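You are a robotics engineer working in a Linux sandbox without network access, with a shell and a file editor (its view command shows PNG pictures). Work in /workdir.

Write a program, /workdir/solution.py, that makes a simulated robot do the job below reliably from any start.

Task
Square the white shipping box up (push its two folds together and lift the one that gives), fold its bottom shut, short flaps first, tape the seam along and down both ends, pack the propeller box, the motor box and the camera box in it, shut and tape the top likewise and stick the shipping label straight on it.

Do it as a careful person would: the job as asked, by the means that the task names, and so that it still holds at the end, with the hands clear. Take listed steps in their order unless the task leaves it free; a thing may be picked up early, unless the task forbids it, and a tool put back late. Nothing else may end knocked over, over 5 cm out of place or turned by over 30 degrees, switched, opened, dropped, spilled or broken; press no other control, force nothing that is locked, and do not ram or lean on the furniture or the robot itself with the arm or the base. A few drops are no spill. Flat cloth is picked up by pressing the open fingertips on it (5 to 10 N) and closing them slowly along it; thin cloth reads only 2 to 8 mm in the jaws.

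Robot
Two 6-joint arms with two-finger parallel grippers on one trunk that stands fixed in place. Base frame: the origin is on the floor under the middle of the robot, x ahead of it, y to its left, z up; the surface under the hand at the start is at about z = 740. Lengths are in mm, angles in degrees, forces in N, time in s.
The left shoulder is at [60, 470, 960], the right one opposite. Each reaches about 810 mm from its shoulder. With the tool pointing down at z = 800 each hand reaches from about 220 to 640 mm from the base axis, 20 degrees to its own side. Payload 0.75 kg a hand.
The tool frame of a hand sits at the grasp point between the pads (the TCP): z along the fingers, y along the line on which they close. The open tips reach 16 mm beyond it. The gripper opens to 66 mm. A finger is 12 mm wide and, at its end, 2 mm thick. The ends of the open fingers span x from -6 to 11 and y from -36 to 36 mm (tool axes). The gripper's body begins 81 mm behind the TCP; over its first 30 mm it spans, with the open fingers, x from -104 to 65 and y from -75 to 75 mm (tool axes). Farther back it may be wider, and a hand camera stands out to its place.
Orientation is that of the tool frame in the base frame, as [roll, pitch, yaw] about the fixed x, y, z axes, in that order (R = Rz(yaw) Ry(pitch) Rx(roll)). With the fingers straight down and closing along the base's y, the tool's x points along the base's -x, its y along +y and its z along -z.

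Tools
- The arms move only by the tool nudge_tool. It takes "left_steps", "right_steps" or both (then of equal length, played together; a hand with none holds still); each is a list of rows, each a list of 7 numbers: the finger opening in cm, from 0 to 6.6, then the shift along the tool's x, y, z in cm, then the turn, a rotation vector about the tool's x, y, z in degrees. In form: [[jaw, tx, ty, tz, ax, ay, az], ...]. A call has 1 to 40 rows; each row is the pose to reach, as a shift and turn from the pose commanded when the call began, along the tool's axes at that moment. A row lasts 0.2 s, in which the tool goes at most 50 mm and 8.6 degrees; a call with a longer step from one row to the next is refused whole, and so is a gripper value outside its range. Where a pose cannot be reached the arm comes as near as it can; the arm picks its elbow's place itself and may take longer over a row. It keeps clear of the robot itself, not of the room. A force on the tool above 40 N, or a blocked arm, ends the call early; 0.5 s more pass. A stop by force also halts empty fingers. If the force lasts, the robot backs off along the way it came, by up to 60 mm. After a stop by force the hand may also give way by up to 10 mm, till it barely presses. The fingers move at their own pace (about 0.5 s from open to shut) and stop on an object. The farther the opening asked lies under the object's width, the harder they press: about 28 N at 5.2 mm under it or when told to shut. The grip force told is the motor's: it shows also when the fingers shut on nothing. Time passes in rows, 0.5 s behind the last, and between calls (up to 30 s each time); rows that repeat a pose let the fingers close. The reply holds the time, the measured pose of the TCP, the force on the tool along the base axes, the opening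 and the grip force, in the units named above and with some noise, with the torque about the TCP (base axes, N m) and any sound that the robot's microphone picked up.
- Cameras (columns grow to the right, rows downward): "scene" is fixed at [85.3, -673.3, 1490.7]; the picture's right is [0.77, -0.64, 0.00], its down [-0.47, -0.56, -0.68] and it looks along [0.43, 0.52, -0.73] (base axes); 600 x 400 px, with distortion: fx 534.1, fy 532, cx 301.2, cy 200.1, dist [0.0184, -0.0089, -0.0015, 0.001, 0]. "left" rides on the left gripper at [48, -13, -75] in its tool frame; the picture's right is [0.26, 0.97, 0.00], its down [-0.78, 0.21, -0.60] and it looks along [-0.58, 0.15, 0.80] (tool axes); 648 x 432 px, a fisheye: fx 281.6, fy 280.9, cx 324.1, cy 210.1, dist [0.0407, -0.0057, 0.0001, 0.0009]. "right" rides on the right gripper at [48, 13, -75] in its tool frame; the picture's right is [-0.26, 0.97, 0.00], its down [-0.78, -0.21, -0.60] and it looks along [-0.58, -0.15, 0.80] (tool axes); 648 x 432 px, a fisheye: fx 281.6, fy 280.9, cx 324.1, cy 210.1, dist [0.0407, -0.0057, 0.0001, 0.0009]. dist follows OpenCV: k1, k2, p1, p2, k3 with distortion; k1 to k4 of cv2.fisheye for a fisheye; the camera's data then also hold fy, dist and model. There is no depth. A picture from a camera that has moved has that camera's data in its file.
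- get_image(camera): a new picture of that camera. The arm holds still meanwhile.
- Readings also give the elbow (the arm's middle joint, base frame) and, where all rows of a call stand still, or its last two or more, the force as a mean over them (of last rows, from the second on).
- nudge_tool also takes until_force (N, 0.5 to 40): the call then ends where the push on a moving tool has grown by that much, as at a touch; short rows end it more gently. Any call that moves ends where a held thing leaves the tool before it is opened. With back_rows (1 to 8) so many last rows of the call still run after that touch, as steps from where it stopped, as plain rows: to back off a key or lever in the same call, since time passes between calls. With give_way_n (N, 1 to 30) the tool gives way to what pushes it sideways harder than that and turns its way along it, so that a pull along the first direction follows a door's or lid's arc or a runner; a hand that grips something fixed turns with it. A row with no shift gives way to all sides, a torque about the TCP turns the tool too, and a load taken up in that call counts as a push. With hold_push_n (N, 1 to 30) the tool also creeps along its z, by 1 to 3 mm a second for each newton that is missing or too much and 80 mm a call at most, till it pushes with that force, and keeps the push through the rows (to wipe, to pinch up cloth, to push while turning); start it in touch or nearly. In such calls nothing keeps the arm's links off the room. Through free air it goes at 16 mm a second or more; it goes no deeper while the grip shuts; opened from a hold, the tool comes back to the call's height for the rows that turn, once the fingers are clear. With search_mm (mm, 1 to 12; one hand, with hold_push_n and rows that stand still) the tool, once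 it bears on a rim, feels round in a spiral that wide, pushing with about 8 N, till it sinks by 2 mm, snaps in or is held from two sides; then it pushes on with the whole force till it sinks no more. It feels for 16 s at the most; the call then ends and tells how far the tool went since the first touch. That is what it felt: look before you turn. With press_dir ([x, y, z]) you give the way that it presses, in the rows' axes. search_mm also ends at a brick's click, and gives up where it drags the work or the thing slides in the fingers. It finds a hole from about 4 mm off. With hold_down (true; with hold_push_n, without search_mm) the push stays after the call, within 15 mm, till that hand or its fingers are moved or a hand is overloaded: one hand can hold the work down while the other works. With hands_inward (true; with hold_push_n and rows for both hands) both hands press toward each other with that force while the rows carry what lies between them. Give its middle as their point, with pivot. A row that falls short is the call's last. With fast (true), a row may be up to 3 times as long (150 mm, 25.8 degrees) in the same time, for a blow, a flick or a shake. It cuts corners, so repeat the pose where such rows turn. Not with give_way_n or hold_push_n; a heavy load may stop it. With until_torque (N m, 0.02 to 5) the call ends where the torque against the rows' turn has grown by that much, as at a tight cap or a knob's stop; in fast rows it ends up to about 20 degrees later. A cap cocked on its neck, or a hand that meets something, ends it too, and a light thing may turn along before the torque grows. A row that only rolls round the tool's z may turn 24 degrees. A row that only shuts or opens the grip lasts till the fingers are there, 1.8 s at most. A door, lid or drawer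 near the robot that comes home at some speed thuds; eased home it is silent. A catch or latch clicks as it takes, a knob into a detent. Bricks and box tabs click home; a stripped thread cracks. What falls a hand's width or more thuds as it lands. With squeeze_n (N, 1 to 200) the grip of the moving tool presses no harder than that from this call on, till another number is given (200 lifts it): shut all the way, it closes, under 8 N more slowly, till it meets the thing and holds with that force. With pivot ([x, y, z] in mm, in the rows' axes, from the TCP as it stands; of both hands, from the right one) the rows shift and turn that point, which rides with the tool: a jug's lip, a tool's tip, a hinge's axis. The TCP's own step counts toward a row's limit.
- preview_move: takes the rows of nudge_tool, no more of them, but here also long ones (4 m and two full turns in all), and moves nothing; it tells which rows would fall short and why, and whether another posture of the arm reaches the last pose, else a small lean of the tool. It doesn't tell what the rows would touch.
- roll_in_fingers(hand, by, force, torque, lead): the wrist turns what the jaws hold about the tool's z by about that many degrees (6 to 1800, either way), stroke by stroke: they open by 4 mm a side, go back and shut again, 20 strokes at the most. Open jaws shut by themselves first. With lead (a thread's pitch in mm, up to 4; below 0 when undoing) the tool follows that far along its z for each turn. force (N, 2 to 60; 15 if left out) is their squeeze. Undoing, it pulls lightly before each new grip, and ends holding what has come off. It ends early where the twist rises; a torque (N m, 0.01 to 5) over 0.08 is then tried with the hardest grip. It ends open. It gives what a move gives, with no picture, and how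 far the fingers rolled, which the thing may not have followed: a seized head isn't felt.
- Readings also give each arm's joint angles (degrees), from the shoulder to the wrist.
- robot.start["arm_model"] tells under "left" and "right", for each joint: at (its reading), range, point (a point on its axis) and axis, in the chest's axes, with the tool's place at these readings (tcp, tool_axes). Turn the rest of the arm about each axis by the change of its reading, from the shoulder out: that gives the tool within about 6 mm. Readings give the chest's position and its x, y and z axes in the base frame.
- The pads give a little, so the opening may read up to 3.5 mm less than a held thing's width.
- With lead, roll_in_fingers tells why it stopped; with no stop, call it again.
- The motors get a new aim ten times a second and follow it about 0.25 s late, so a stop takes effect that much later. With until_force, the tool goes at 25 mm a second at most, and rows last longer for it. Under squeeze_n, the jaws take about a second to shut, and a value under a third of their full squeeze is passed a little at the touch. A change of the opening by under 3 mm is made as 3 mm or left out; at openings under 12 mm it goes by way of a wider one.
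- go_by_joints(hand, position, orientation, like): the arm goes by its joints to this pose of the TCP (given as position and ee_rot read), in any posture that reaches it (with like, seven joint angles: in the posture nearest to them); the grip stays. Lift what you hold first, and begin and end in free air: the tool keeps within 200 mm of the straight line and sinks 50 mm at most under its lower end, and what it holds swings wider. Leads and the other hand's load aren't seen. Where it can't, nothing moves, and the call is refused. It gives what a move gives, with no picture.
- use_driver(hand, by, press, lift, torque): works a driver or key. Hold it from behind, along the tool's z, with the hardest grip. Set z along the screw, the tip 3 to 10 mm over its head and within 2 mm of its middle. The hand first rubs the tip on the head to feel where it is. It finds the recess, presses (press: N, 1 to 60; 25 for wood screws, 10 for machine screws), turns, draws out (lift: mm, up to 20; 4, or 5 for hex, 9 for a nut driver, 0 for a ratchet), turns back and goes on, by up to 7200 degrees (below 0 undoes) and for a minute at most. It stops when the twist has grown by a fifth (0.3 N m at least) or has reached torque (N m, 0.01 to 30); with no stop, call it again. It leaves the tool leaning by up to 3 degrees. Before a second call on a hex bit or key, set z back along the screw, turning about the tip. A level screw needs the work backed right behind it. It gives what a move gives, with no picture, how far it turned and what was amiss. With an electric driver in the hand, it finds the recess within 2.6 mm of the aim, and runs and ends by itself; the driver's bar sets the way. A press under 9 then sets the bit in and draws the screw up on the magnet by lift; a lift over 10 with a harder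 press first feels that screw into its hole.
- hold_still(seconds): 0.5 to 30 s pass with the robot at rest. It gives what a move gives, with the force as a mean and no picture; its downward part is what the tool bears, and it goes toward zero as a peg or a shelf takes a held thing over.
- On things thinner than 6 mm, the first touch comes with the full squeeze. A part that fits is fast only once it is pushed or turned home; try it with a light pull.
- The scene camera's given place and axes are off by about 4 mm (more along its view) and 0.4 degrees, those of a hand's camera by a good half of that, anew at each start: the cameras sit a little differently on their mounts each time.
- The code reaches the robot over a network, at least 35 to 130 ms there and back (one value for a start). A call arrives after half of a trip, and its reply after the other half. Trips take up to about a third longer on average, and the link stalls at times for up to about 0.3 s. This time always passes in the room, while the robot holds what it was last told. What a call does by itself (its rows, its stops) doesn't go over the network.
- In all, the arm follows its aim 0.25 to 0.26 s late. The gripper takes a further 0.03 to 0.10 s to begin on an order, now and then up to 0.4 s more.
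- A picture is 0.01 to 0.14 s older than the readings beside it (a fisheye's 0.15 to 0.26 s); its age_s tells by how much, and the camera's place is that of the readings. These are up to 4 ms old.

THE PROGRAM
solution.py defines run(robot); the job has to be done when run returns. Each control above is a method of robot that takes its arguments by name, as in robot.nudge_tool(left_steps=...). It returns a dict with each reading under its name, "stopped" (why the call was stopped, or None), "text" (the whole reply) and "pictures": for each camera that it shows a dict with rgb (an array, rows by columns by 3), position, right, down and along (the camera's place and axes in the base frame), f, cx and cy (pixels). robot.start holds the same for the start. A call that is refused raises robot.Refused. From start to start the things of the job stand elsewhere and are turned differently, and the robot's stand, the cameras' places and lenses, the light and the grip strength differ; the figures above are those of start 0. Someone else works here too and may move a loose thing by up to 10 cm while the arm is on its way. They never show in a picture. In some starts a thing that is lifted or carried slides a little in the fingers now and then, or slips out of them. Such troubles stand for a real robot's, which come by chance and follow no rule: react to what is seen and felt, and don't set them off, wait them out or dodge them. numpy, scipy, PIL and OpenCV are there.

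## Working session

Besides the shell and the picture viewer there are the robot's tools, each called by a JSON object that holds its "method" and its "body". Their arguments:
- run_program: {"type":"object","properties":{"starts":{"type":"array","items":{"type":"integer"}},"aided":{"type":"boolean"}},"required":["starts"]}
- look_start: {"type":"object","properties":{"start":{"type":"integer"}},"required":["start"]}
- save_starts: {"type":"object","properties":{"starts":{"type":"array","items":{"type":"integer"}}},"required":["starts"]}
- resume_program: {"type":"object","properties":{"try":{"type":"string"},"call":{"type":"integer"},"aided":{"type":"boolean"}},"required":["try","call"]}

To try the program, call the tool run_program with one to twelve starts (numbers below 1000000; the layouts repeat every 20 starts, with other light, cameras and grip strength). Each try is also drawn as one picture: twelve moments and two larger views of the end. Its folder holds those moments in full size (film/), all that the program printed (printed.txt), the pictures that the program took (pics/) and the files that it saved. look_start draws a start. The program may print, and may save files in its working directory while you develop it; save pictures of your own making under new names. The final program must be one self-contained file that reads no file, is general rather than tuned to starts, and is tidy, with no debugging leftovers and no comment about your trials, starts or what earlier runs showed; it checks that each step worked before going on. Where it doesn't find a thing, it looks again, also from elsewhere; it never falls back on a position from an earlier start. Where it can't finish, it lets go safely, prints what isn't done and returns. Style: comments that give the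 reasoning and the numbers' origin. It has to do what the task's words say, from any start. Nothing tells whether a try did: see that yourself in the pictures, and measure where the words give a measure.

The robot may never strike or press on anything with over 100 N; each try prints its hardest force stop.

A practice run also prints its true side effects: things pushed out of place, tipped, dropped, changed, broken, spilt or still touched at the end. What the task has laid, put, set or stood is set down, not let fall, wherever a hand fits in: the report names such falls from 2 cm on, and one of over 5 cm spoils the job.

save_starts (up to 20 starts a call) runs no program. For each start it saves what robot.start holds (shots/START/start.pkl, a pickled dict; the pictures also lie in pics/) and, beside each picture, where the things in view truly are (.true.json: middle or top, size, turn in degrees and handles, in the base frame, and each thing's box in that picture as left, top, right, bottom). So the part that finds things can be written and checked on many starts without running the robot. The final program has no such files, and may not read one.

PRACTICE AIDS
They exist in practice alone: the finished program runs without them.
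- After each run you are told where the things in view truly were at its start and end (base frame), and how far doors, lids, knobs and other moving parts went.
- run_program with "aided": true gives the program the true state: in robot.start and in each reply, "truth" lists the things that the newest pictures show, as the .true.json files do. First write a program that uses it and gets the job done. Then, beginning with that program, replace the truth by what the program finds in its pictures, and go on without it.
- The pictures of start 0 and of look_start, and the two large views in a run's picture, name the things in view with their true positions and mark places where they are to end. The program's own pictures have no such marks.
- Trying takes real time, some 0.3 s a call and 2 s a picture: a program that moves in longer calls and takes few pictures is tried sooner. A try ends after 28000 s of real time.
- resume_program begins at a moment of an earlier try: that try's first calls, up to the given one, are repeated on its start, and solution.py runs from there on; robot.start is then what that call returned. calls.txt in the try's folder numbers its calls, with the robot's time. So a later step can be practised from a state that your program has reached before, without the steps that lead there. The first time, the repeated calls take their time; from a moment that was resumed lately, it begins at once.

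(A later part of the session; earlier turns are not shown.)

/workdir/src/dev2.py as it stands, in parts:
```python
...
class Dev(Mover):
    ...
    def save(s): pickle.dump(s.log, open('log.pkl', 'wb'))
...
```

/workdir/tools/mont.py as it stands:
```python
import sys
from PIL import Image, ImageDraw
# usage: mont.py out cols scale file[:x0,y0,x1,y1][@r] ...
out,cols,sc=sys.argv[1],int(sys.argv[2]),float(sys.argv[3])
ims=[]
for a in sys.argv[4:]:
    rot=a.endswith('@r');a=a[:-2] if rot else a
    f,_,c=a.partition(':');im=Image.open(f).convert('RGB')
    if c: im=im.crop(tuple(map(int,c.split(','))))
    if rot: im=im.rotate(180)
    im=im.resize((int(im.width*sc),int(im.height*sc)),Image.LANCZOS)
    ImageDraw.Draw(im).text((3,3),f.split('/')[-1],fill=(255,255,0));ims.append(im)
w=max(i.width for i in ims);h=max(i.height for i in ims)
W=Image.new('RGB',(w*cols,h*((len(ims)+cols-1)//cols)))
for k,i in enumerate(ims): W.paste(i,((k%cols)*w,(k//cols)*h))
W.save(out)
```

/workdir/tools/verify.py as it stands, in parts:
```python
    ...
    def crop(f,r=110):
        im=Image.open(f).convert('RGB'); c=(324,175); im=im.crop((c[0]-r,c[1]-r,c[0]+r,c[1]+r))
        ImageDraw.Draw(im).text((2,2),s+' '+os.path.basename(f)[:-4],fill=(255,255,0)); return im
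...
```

View /workdir/v/m.png

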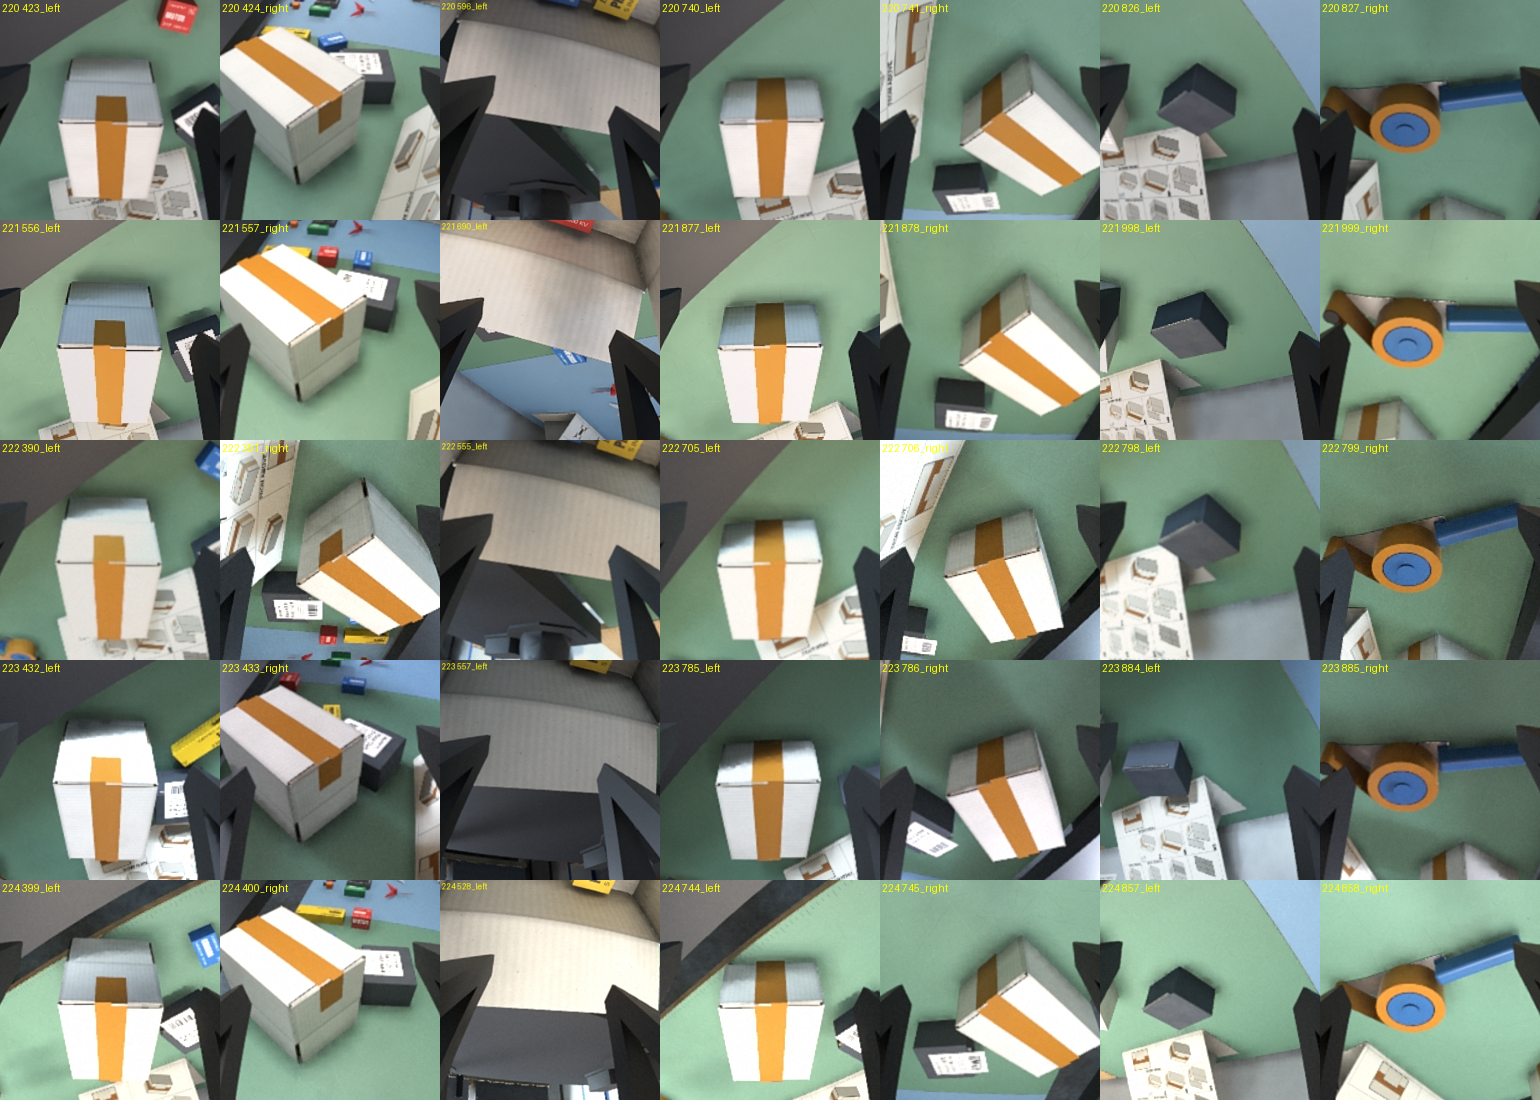

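View /workdir/v/n.png

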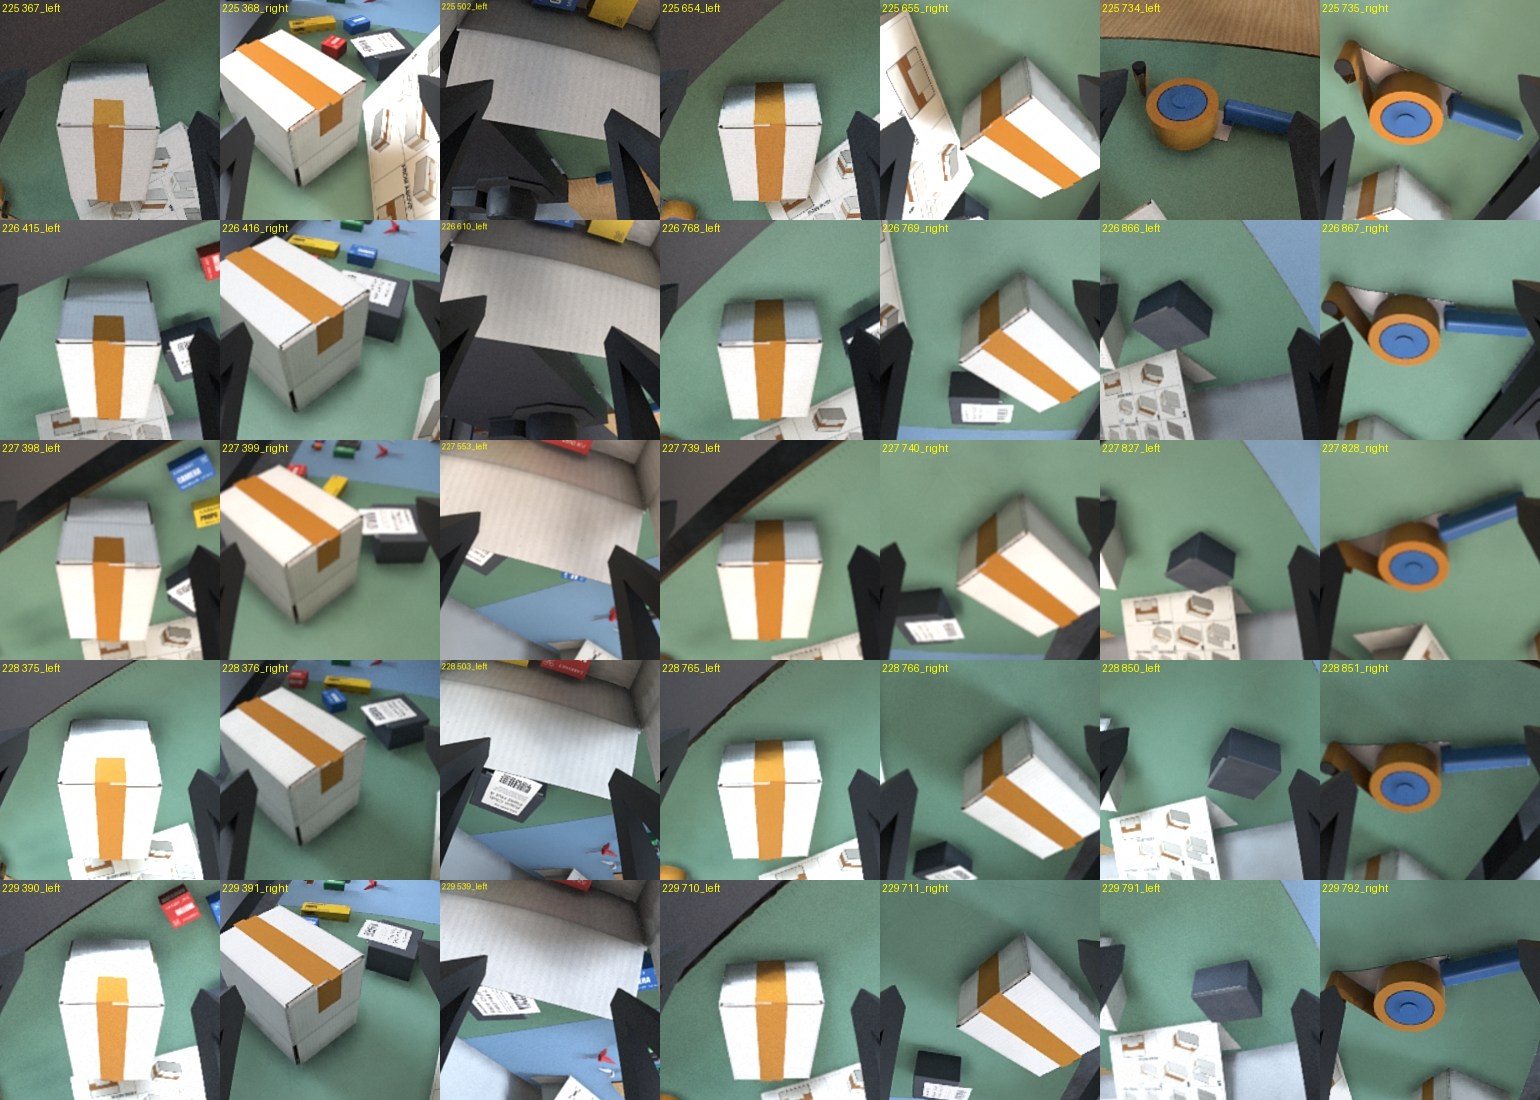

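View /workdir/v/o.png

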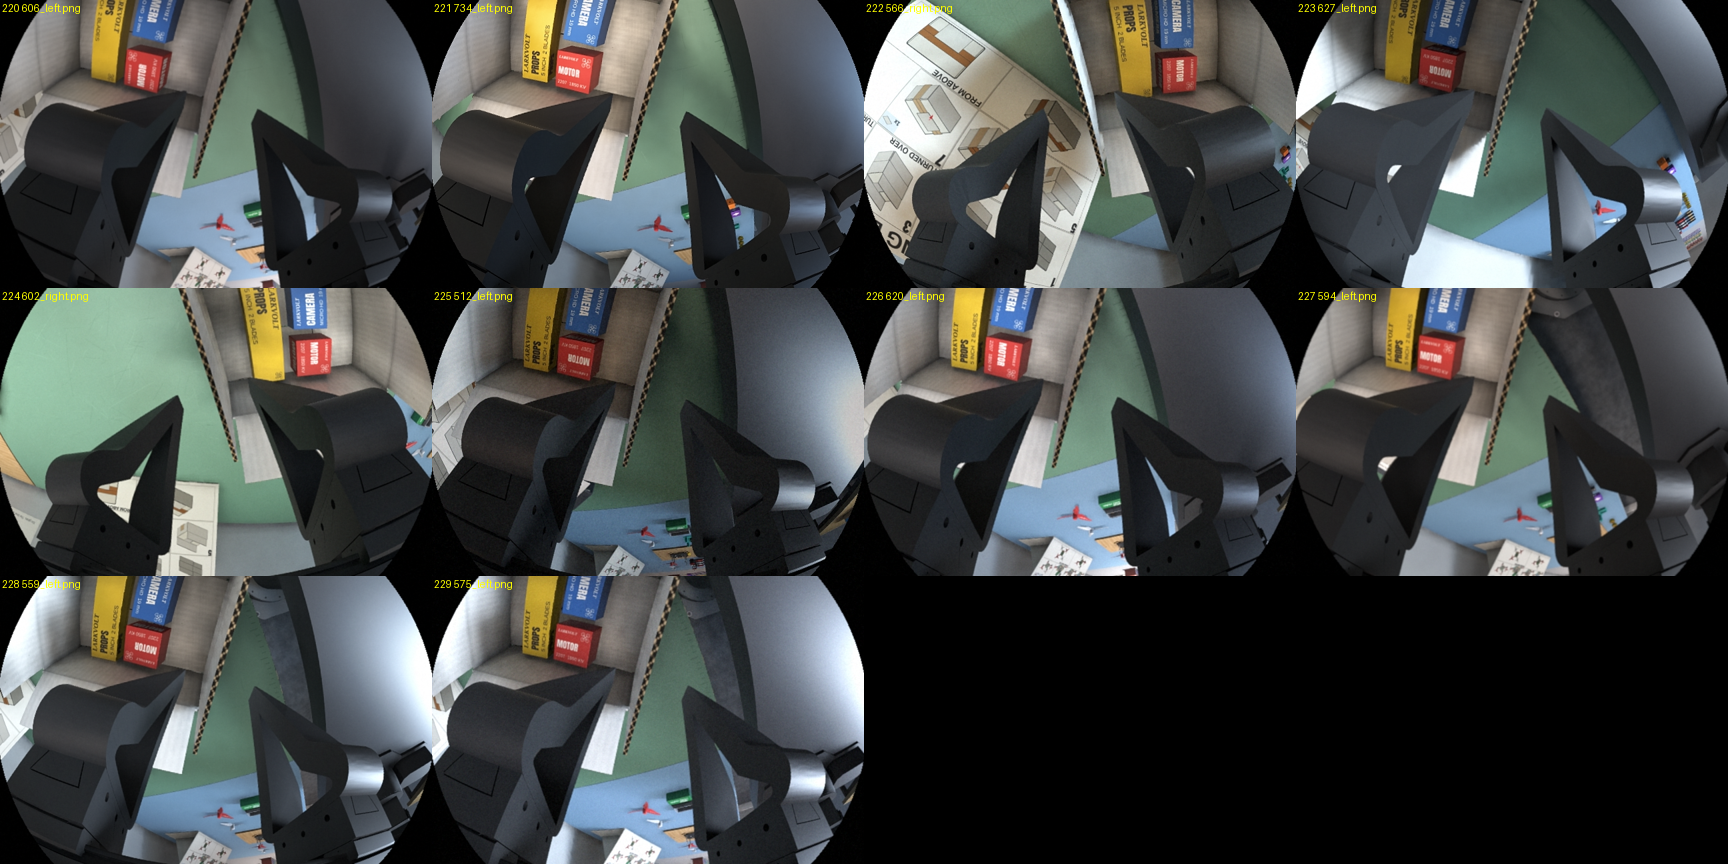

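```bash
cd /workdir; rm -f v/p.png; python3 tools/mont.py v/p.png 4 0.7 $(for s in 220 221 222 223 224 225 226 227 228 229; do ls runs/188_start$s/film/11_*; done)
```

```text
(no output)
```

View /workdir/v/p.png

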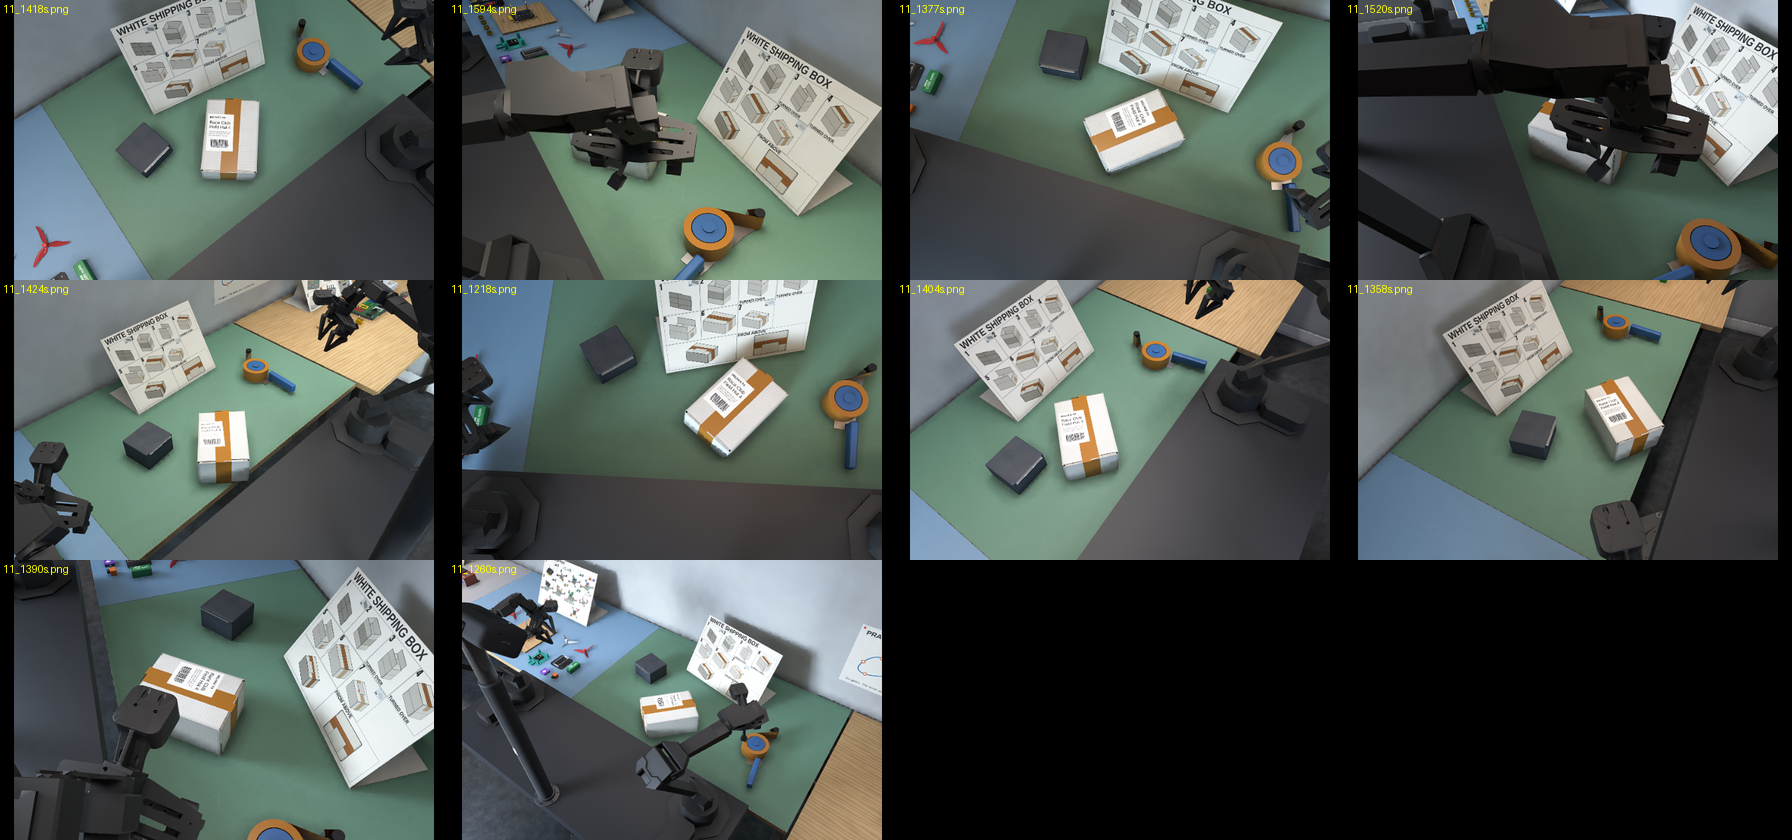

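```bash
cd /workdir; rm -f v/p.png; python3 - <<'E'
from PIL import Image
import glob,os
W=Image.new('RGB',(1280,1200))
for k,s in enumerate((221,223,229)):
    im=Image.open(f'runs/188_start{s}/film.png').convert('RGB'); W.paste(im.crop((0,600,1280,1000)),(0,400*k))
W.save('v/p.png')
E
grep -n "" runs/188_start227/calls.txt | sed -n 480,530p | cut -c1-60 | tr '\n' ';'; ls runs/188_start227/pics | grep png | sed -n 75,110p | tr '\n' ' '
```

```text
480:480 849.7 s nudge_tool;481:481 853.3 s nudge_tool;482:482 853.3 s get_image;483:483 856.1 s nudge_tool;484:484 859.1 s nudge_tool;485:485 860.3 s nudge_tool;486:486 860.3 s get_image;487:487 860.4 s get_image;488:488 860.5 s get_image;489:489 863.5 s nudge_tool;490:490 866.6 s nudge_tool;491:491 866.7 s get_image;492:492 868.3 s nudge_tool;493:493 869.3 s nudge_tool;494:494 869.3 s get_image;495:495 871.1 s nudge_tool;496:496 871.9 s nudge_tool;497:497 872.8 s nudge_tool;498:498 873.5 s nudge_tool;499:499 874.3 s nudge_tool;500:500 875.6 s nudge_tool;501:501 875.7 s get_image;502:502 877.9 s nudge_tool;503:503 877.9 s get_image;504:504 882.1 s nudge_tool;505:505 882.2 s get_image;506:506 882.2 s get_image;507:507 882.4 s get_image;508:508 884.8 s nudge_tool;509:509 885.6 s nudge_tool;510:510 888.7 s nudge_tool;511:511 890.1 s nudge_tool;512:512 893.2 s nudge_tool;513:513 893.3 s get_image;514:514 897.4 s nudge_tool;515:515 900.2 s nudge_tool;516:516 901.4 s nudge_tool;517:517 901.5 s get_image;518:518 901.5 s get_image;519:519 901.6 s get_image;520:520 904.7 s nudge_tool;521:521 908.9 s nudge_tool;522:522 908.9 s get_image;523:523 910.6 s nudge_tool;524:524 911.3 s nudge_tool;525:525 912.1 s nudge_tool;526:526 912.1 s get_image;527:527 914.0 s nudge_tool;528:528 914.7 s nudge_tool;529:529 916.1 s nudge_tool;530:530 916.1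 s get_image;257_right.png 258_scene.png 270_scene.png 271_left.png 272_right.png 275_left.png 276_right.png 277_scene.png 290_scene.png 291_left.png 292_right.png 296_left.png 297_right.png 298_scene.png 308_scene.png 309_left.png 310_right.png 315_right.png 318_right.png 322_right.png 325_right.png 326_right.png 329_left.png 330_scene.png 336_right.png 372_right.png 376_right.png 387_scene.png 388_left.png 389_right.png 392_scene.png 393_left.png 394_right.png 397_scene.png 398_left.png 399_right.png 
```

View /workdir/v/p.png

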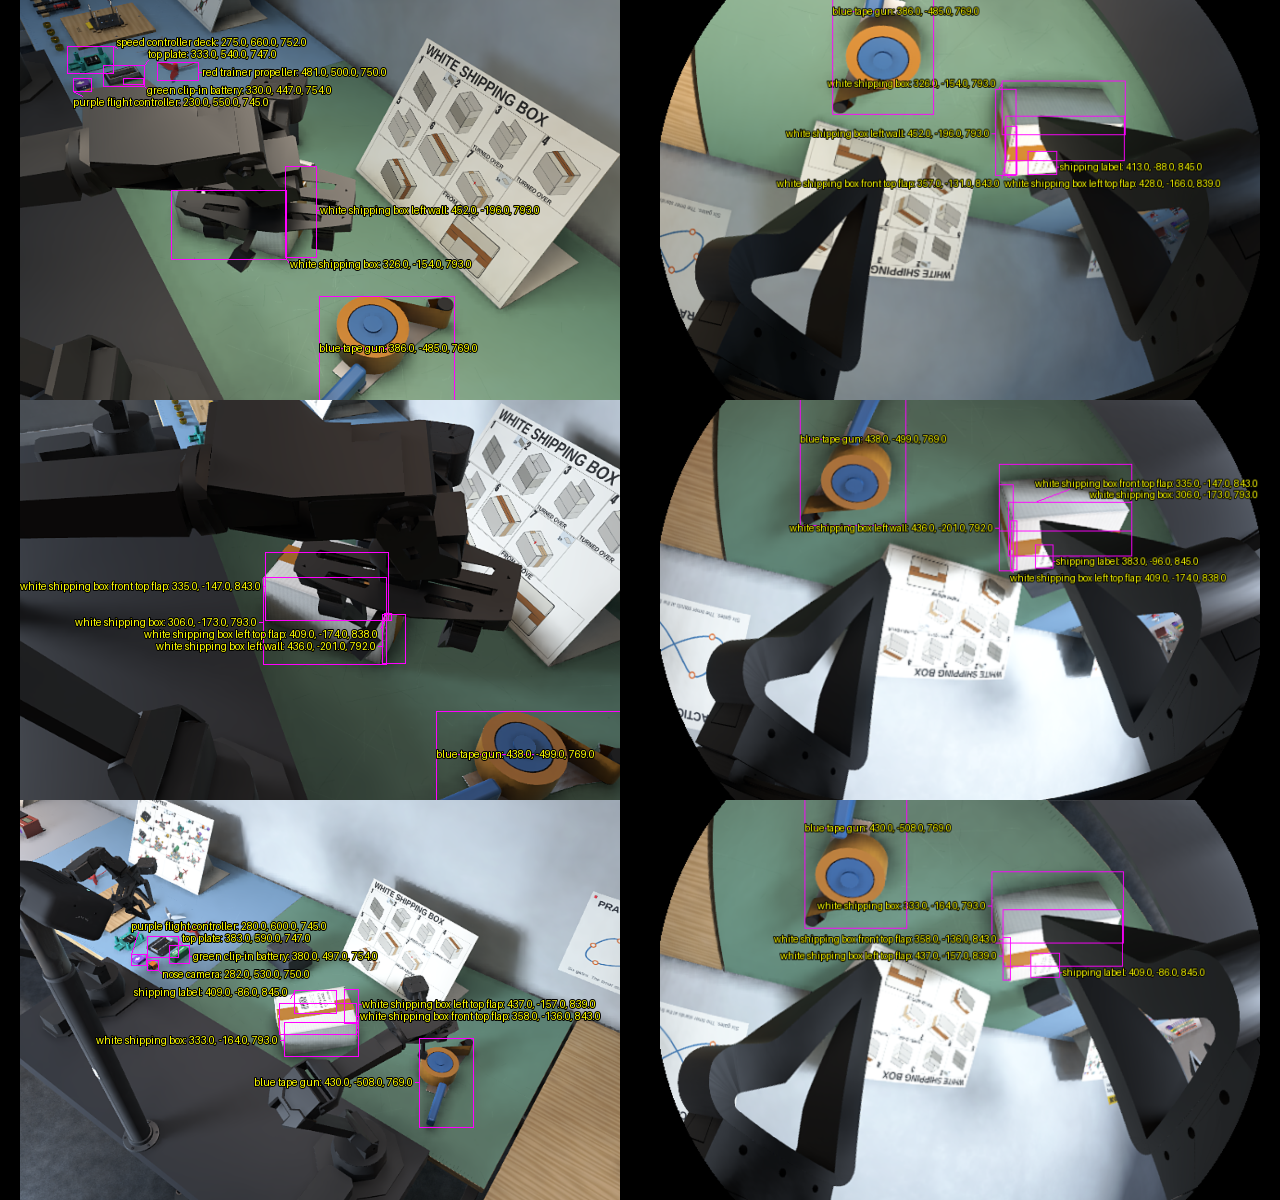

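```bash
cd /workdir; rm -f v/p.png; ls runs/188_start221/pics | grep png | sort -n | tail -14 | tr '\n' ' '; echo; ls runs/188_start223/pics | grep png | sort -n| tail -14 | tr '\n' ' '; echo; P=runs/188_start227/pics; python3 tools/mont.py v/p.png 3 0.8 $P/494_*.png $P/501_*.png $P/503_*.png $P/505_*.png $P/506_*.png $P/507_*.png $P/513_*.png $P/518_*.png $P/519_*.png
```

```text
925_left.png 926_right.png 927_scene.png 971_scene.png 972_left.png 973_right.png 977_right.png 980_right.png 983_right.png 985_right.png 987_right.png 997_scene.png 998_left.png 999_right.png 
818_left.png 819_right.png 820_scene.png 857_scene.png 858_left.png 859_right.png 863_right.png 867_right.png 870_right.png 872_right.png 874_right.png 883_scene.png 884_left.png 885_right.png Traceback (most recent call last):
  File "/workdir/tools/mont.py", line 8, in <module>
    f,_,c=a.partition(':');im=Image.open(f).convert('RGB')
                              ~~~~~~~~~~^^^
    fp = builtins.open(filename, "rb")
FileNotFoundError: [Errno 2] No such file or directory: 'runs/188_start227/pics/494_*.png'
```

View /workdir/v/p.png

```text
The path /workdir/v/p.png does not exist. Please provide a valid path.
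```

```bash
cd /workdir; ls runs/188_start227/pics | grep png | sort -n | awk -F_ '$1>470 && $1<570' | tr '\n' ' '; echo; grep -n get_image runs/188_start227/calls.txt | awk '{print $1}' | cut -d: -f1 | awk '$1>470 && $1<560' | tr '\n' ' '; grep -c go_by runs/188_start227/calls.txt; head -3 runs/188_start227/calls.txt
```

```text
479_scene.png 480_left.png 481_right.png 484_left.png 485_right.png 486_scene.png 495_scene.png 496_left.png 497_right.png 501_left.png 506_left.png 509_left.png 511_left.png 514_left.png 515_scene.png 516_left.png 522_left.png 526_scene.png 527_left.png 528_right.png 531_left.png 534_left.png 541_left.png 543_left.png 545_left.png 546_scene.png 547_left.png 553_left.png 557_scene.png 558_left.png 559_right.png 562_left.png 566_left.png 
471 474 475 476 482 486 487 488 491 494 501 503 505 506 507 513 517 518 519 522 526 530 532 535 536 537 544 548 549 550 554 555 556 2
1 0.8 s go_by_joints
2 1.6 s go_by_joints
3 4.9 s nudge_tool
```

```bash
cd /workdir; rm -f v/p.png; P=runs/188_start227/pics; python3 tools/mont.py v/p.png 3 0.8 $P/506_left.png $P/511_left.png $P/514_left.png $P/515_scene.png $P/516_left.png $P/522_left.png $P/528_right.png runs/188_start221/pics/972_left.png runs/188_start223/pics/858_left.png
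```

```text
(no output)
```

View /workdir/v/p.png

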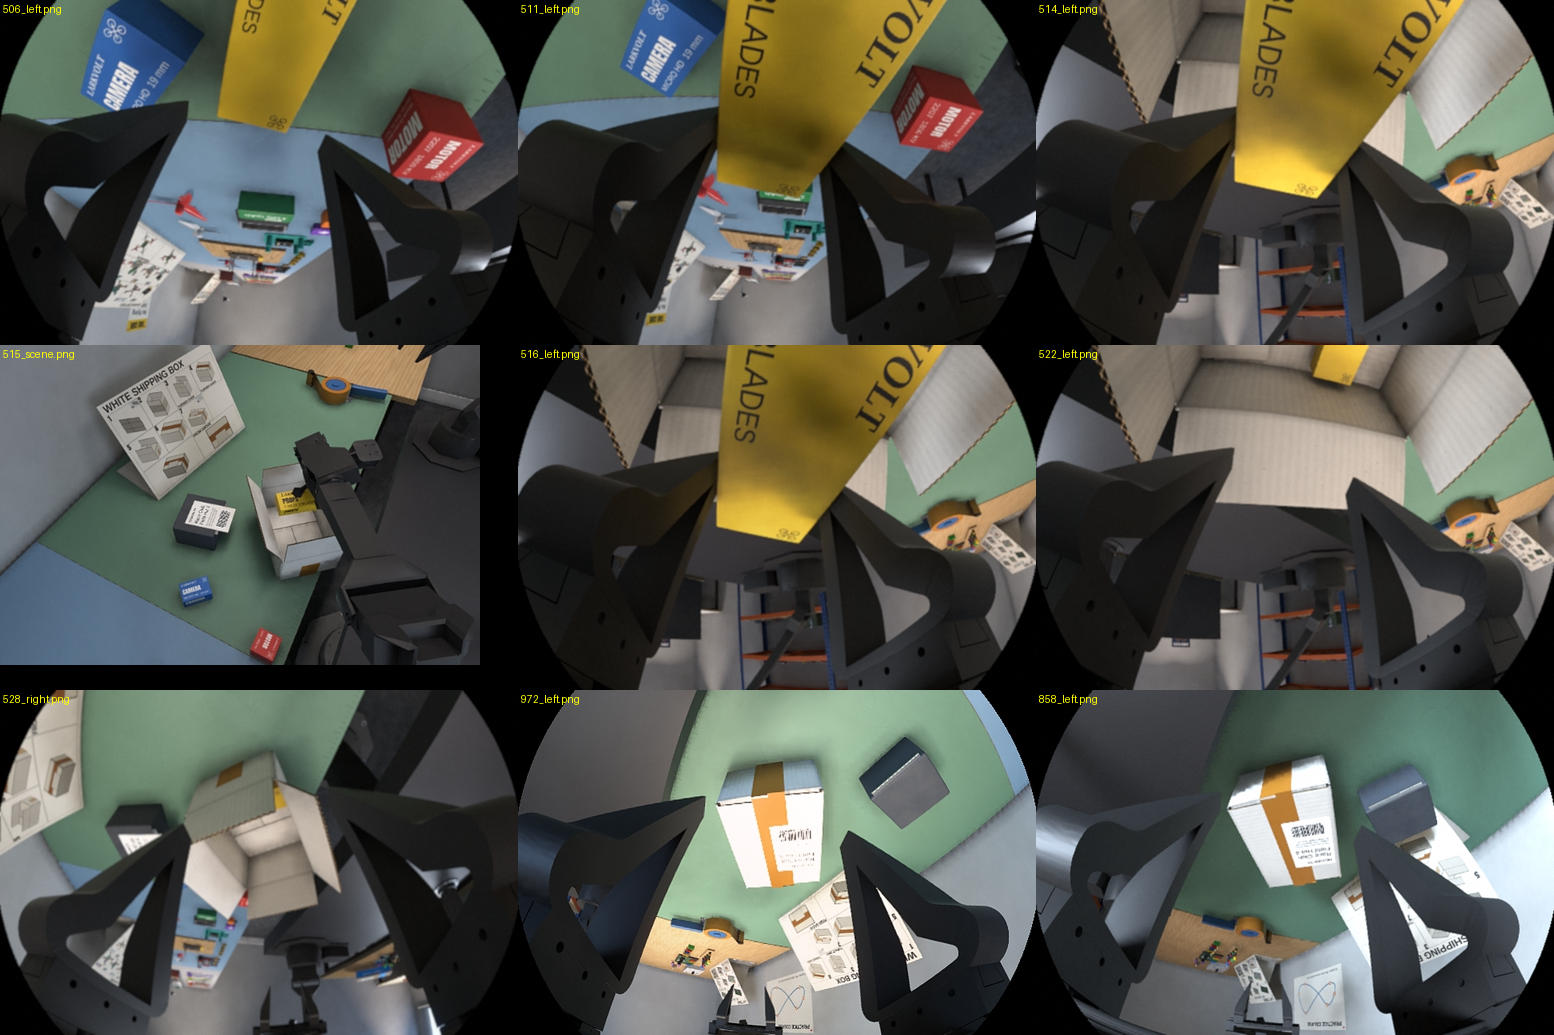

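```bash
cd /workdir; cmp solution.py solution_188.py
```

```text
(no output)
```

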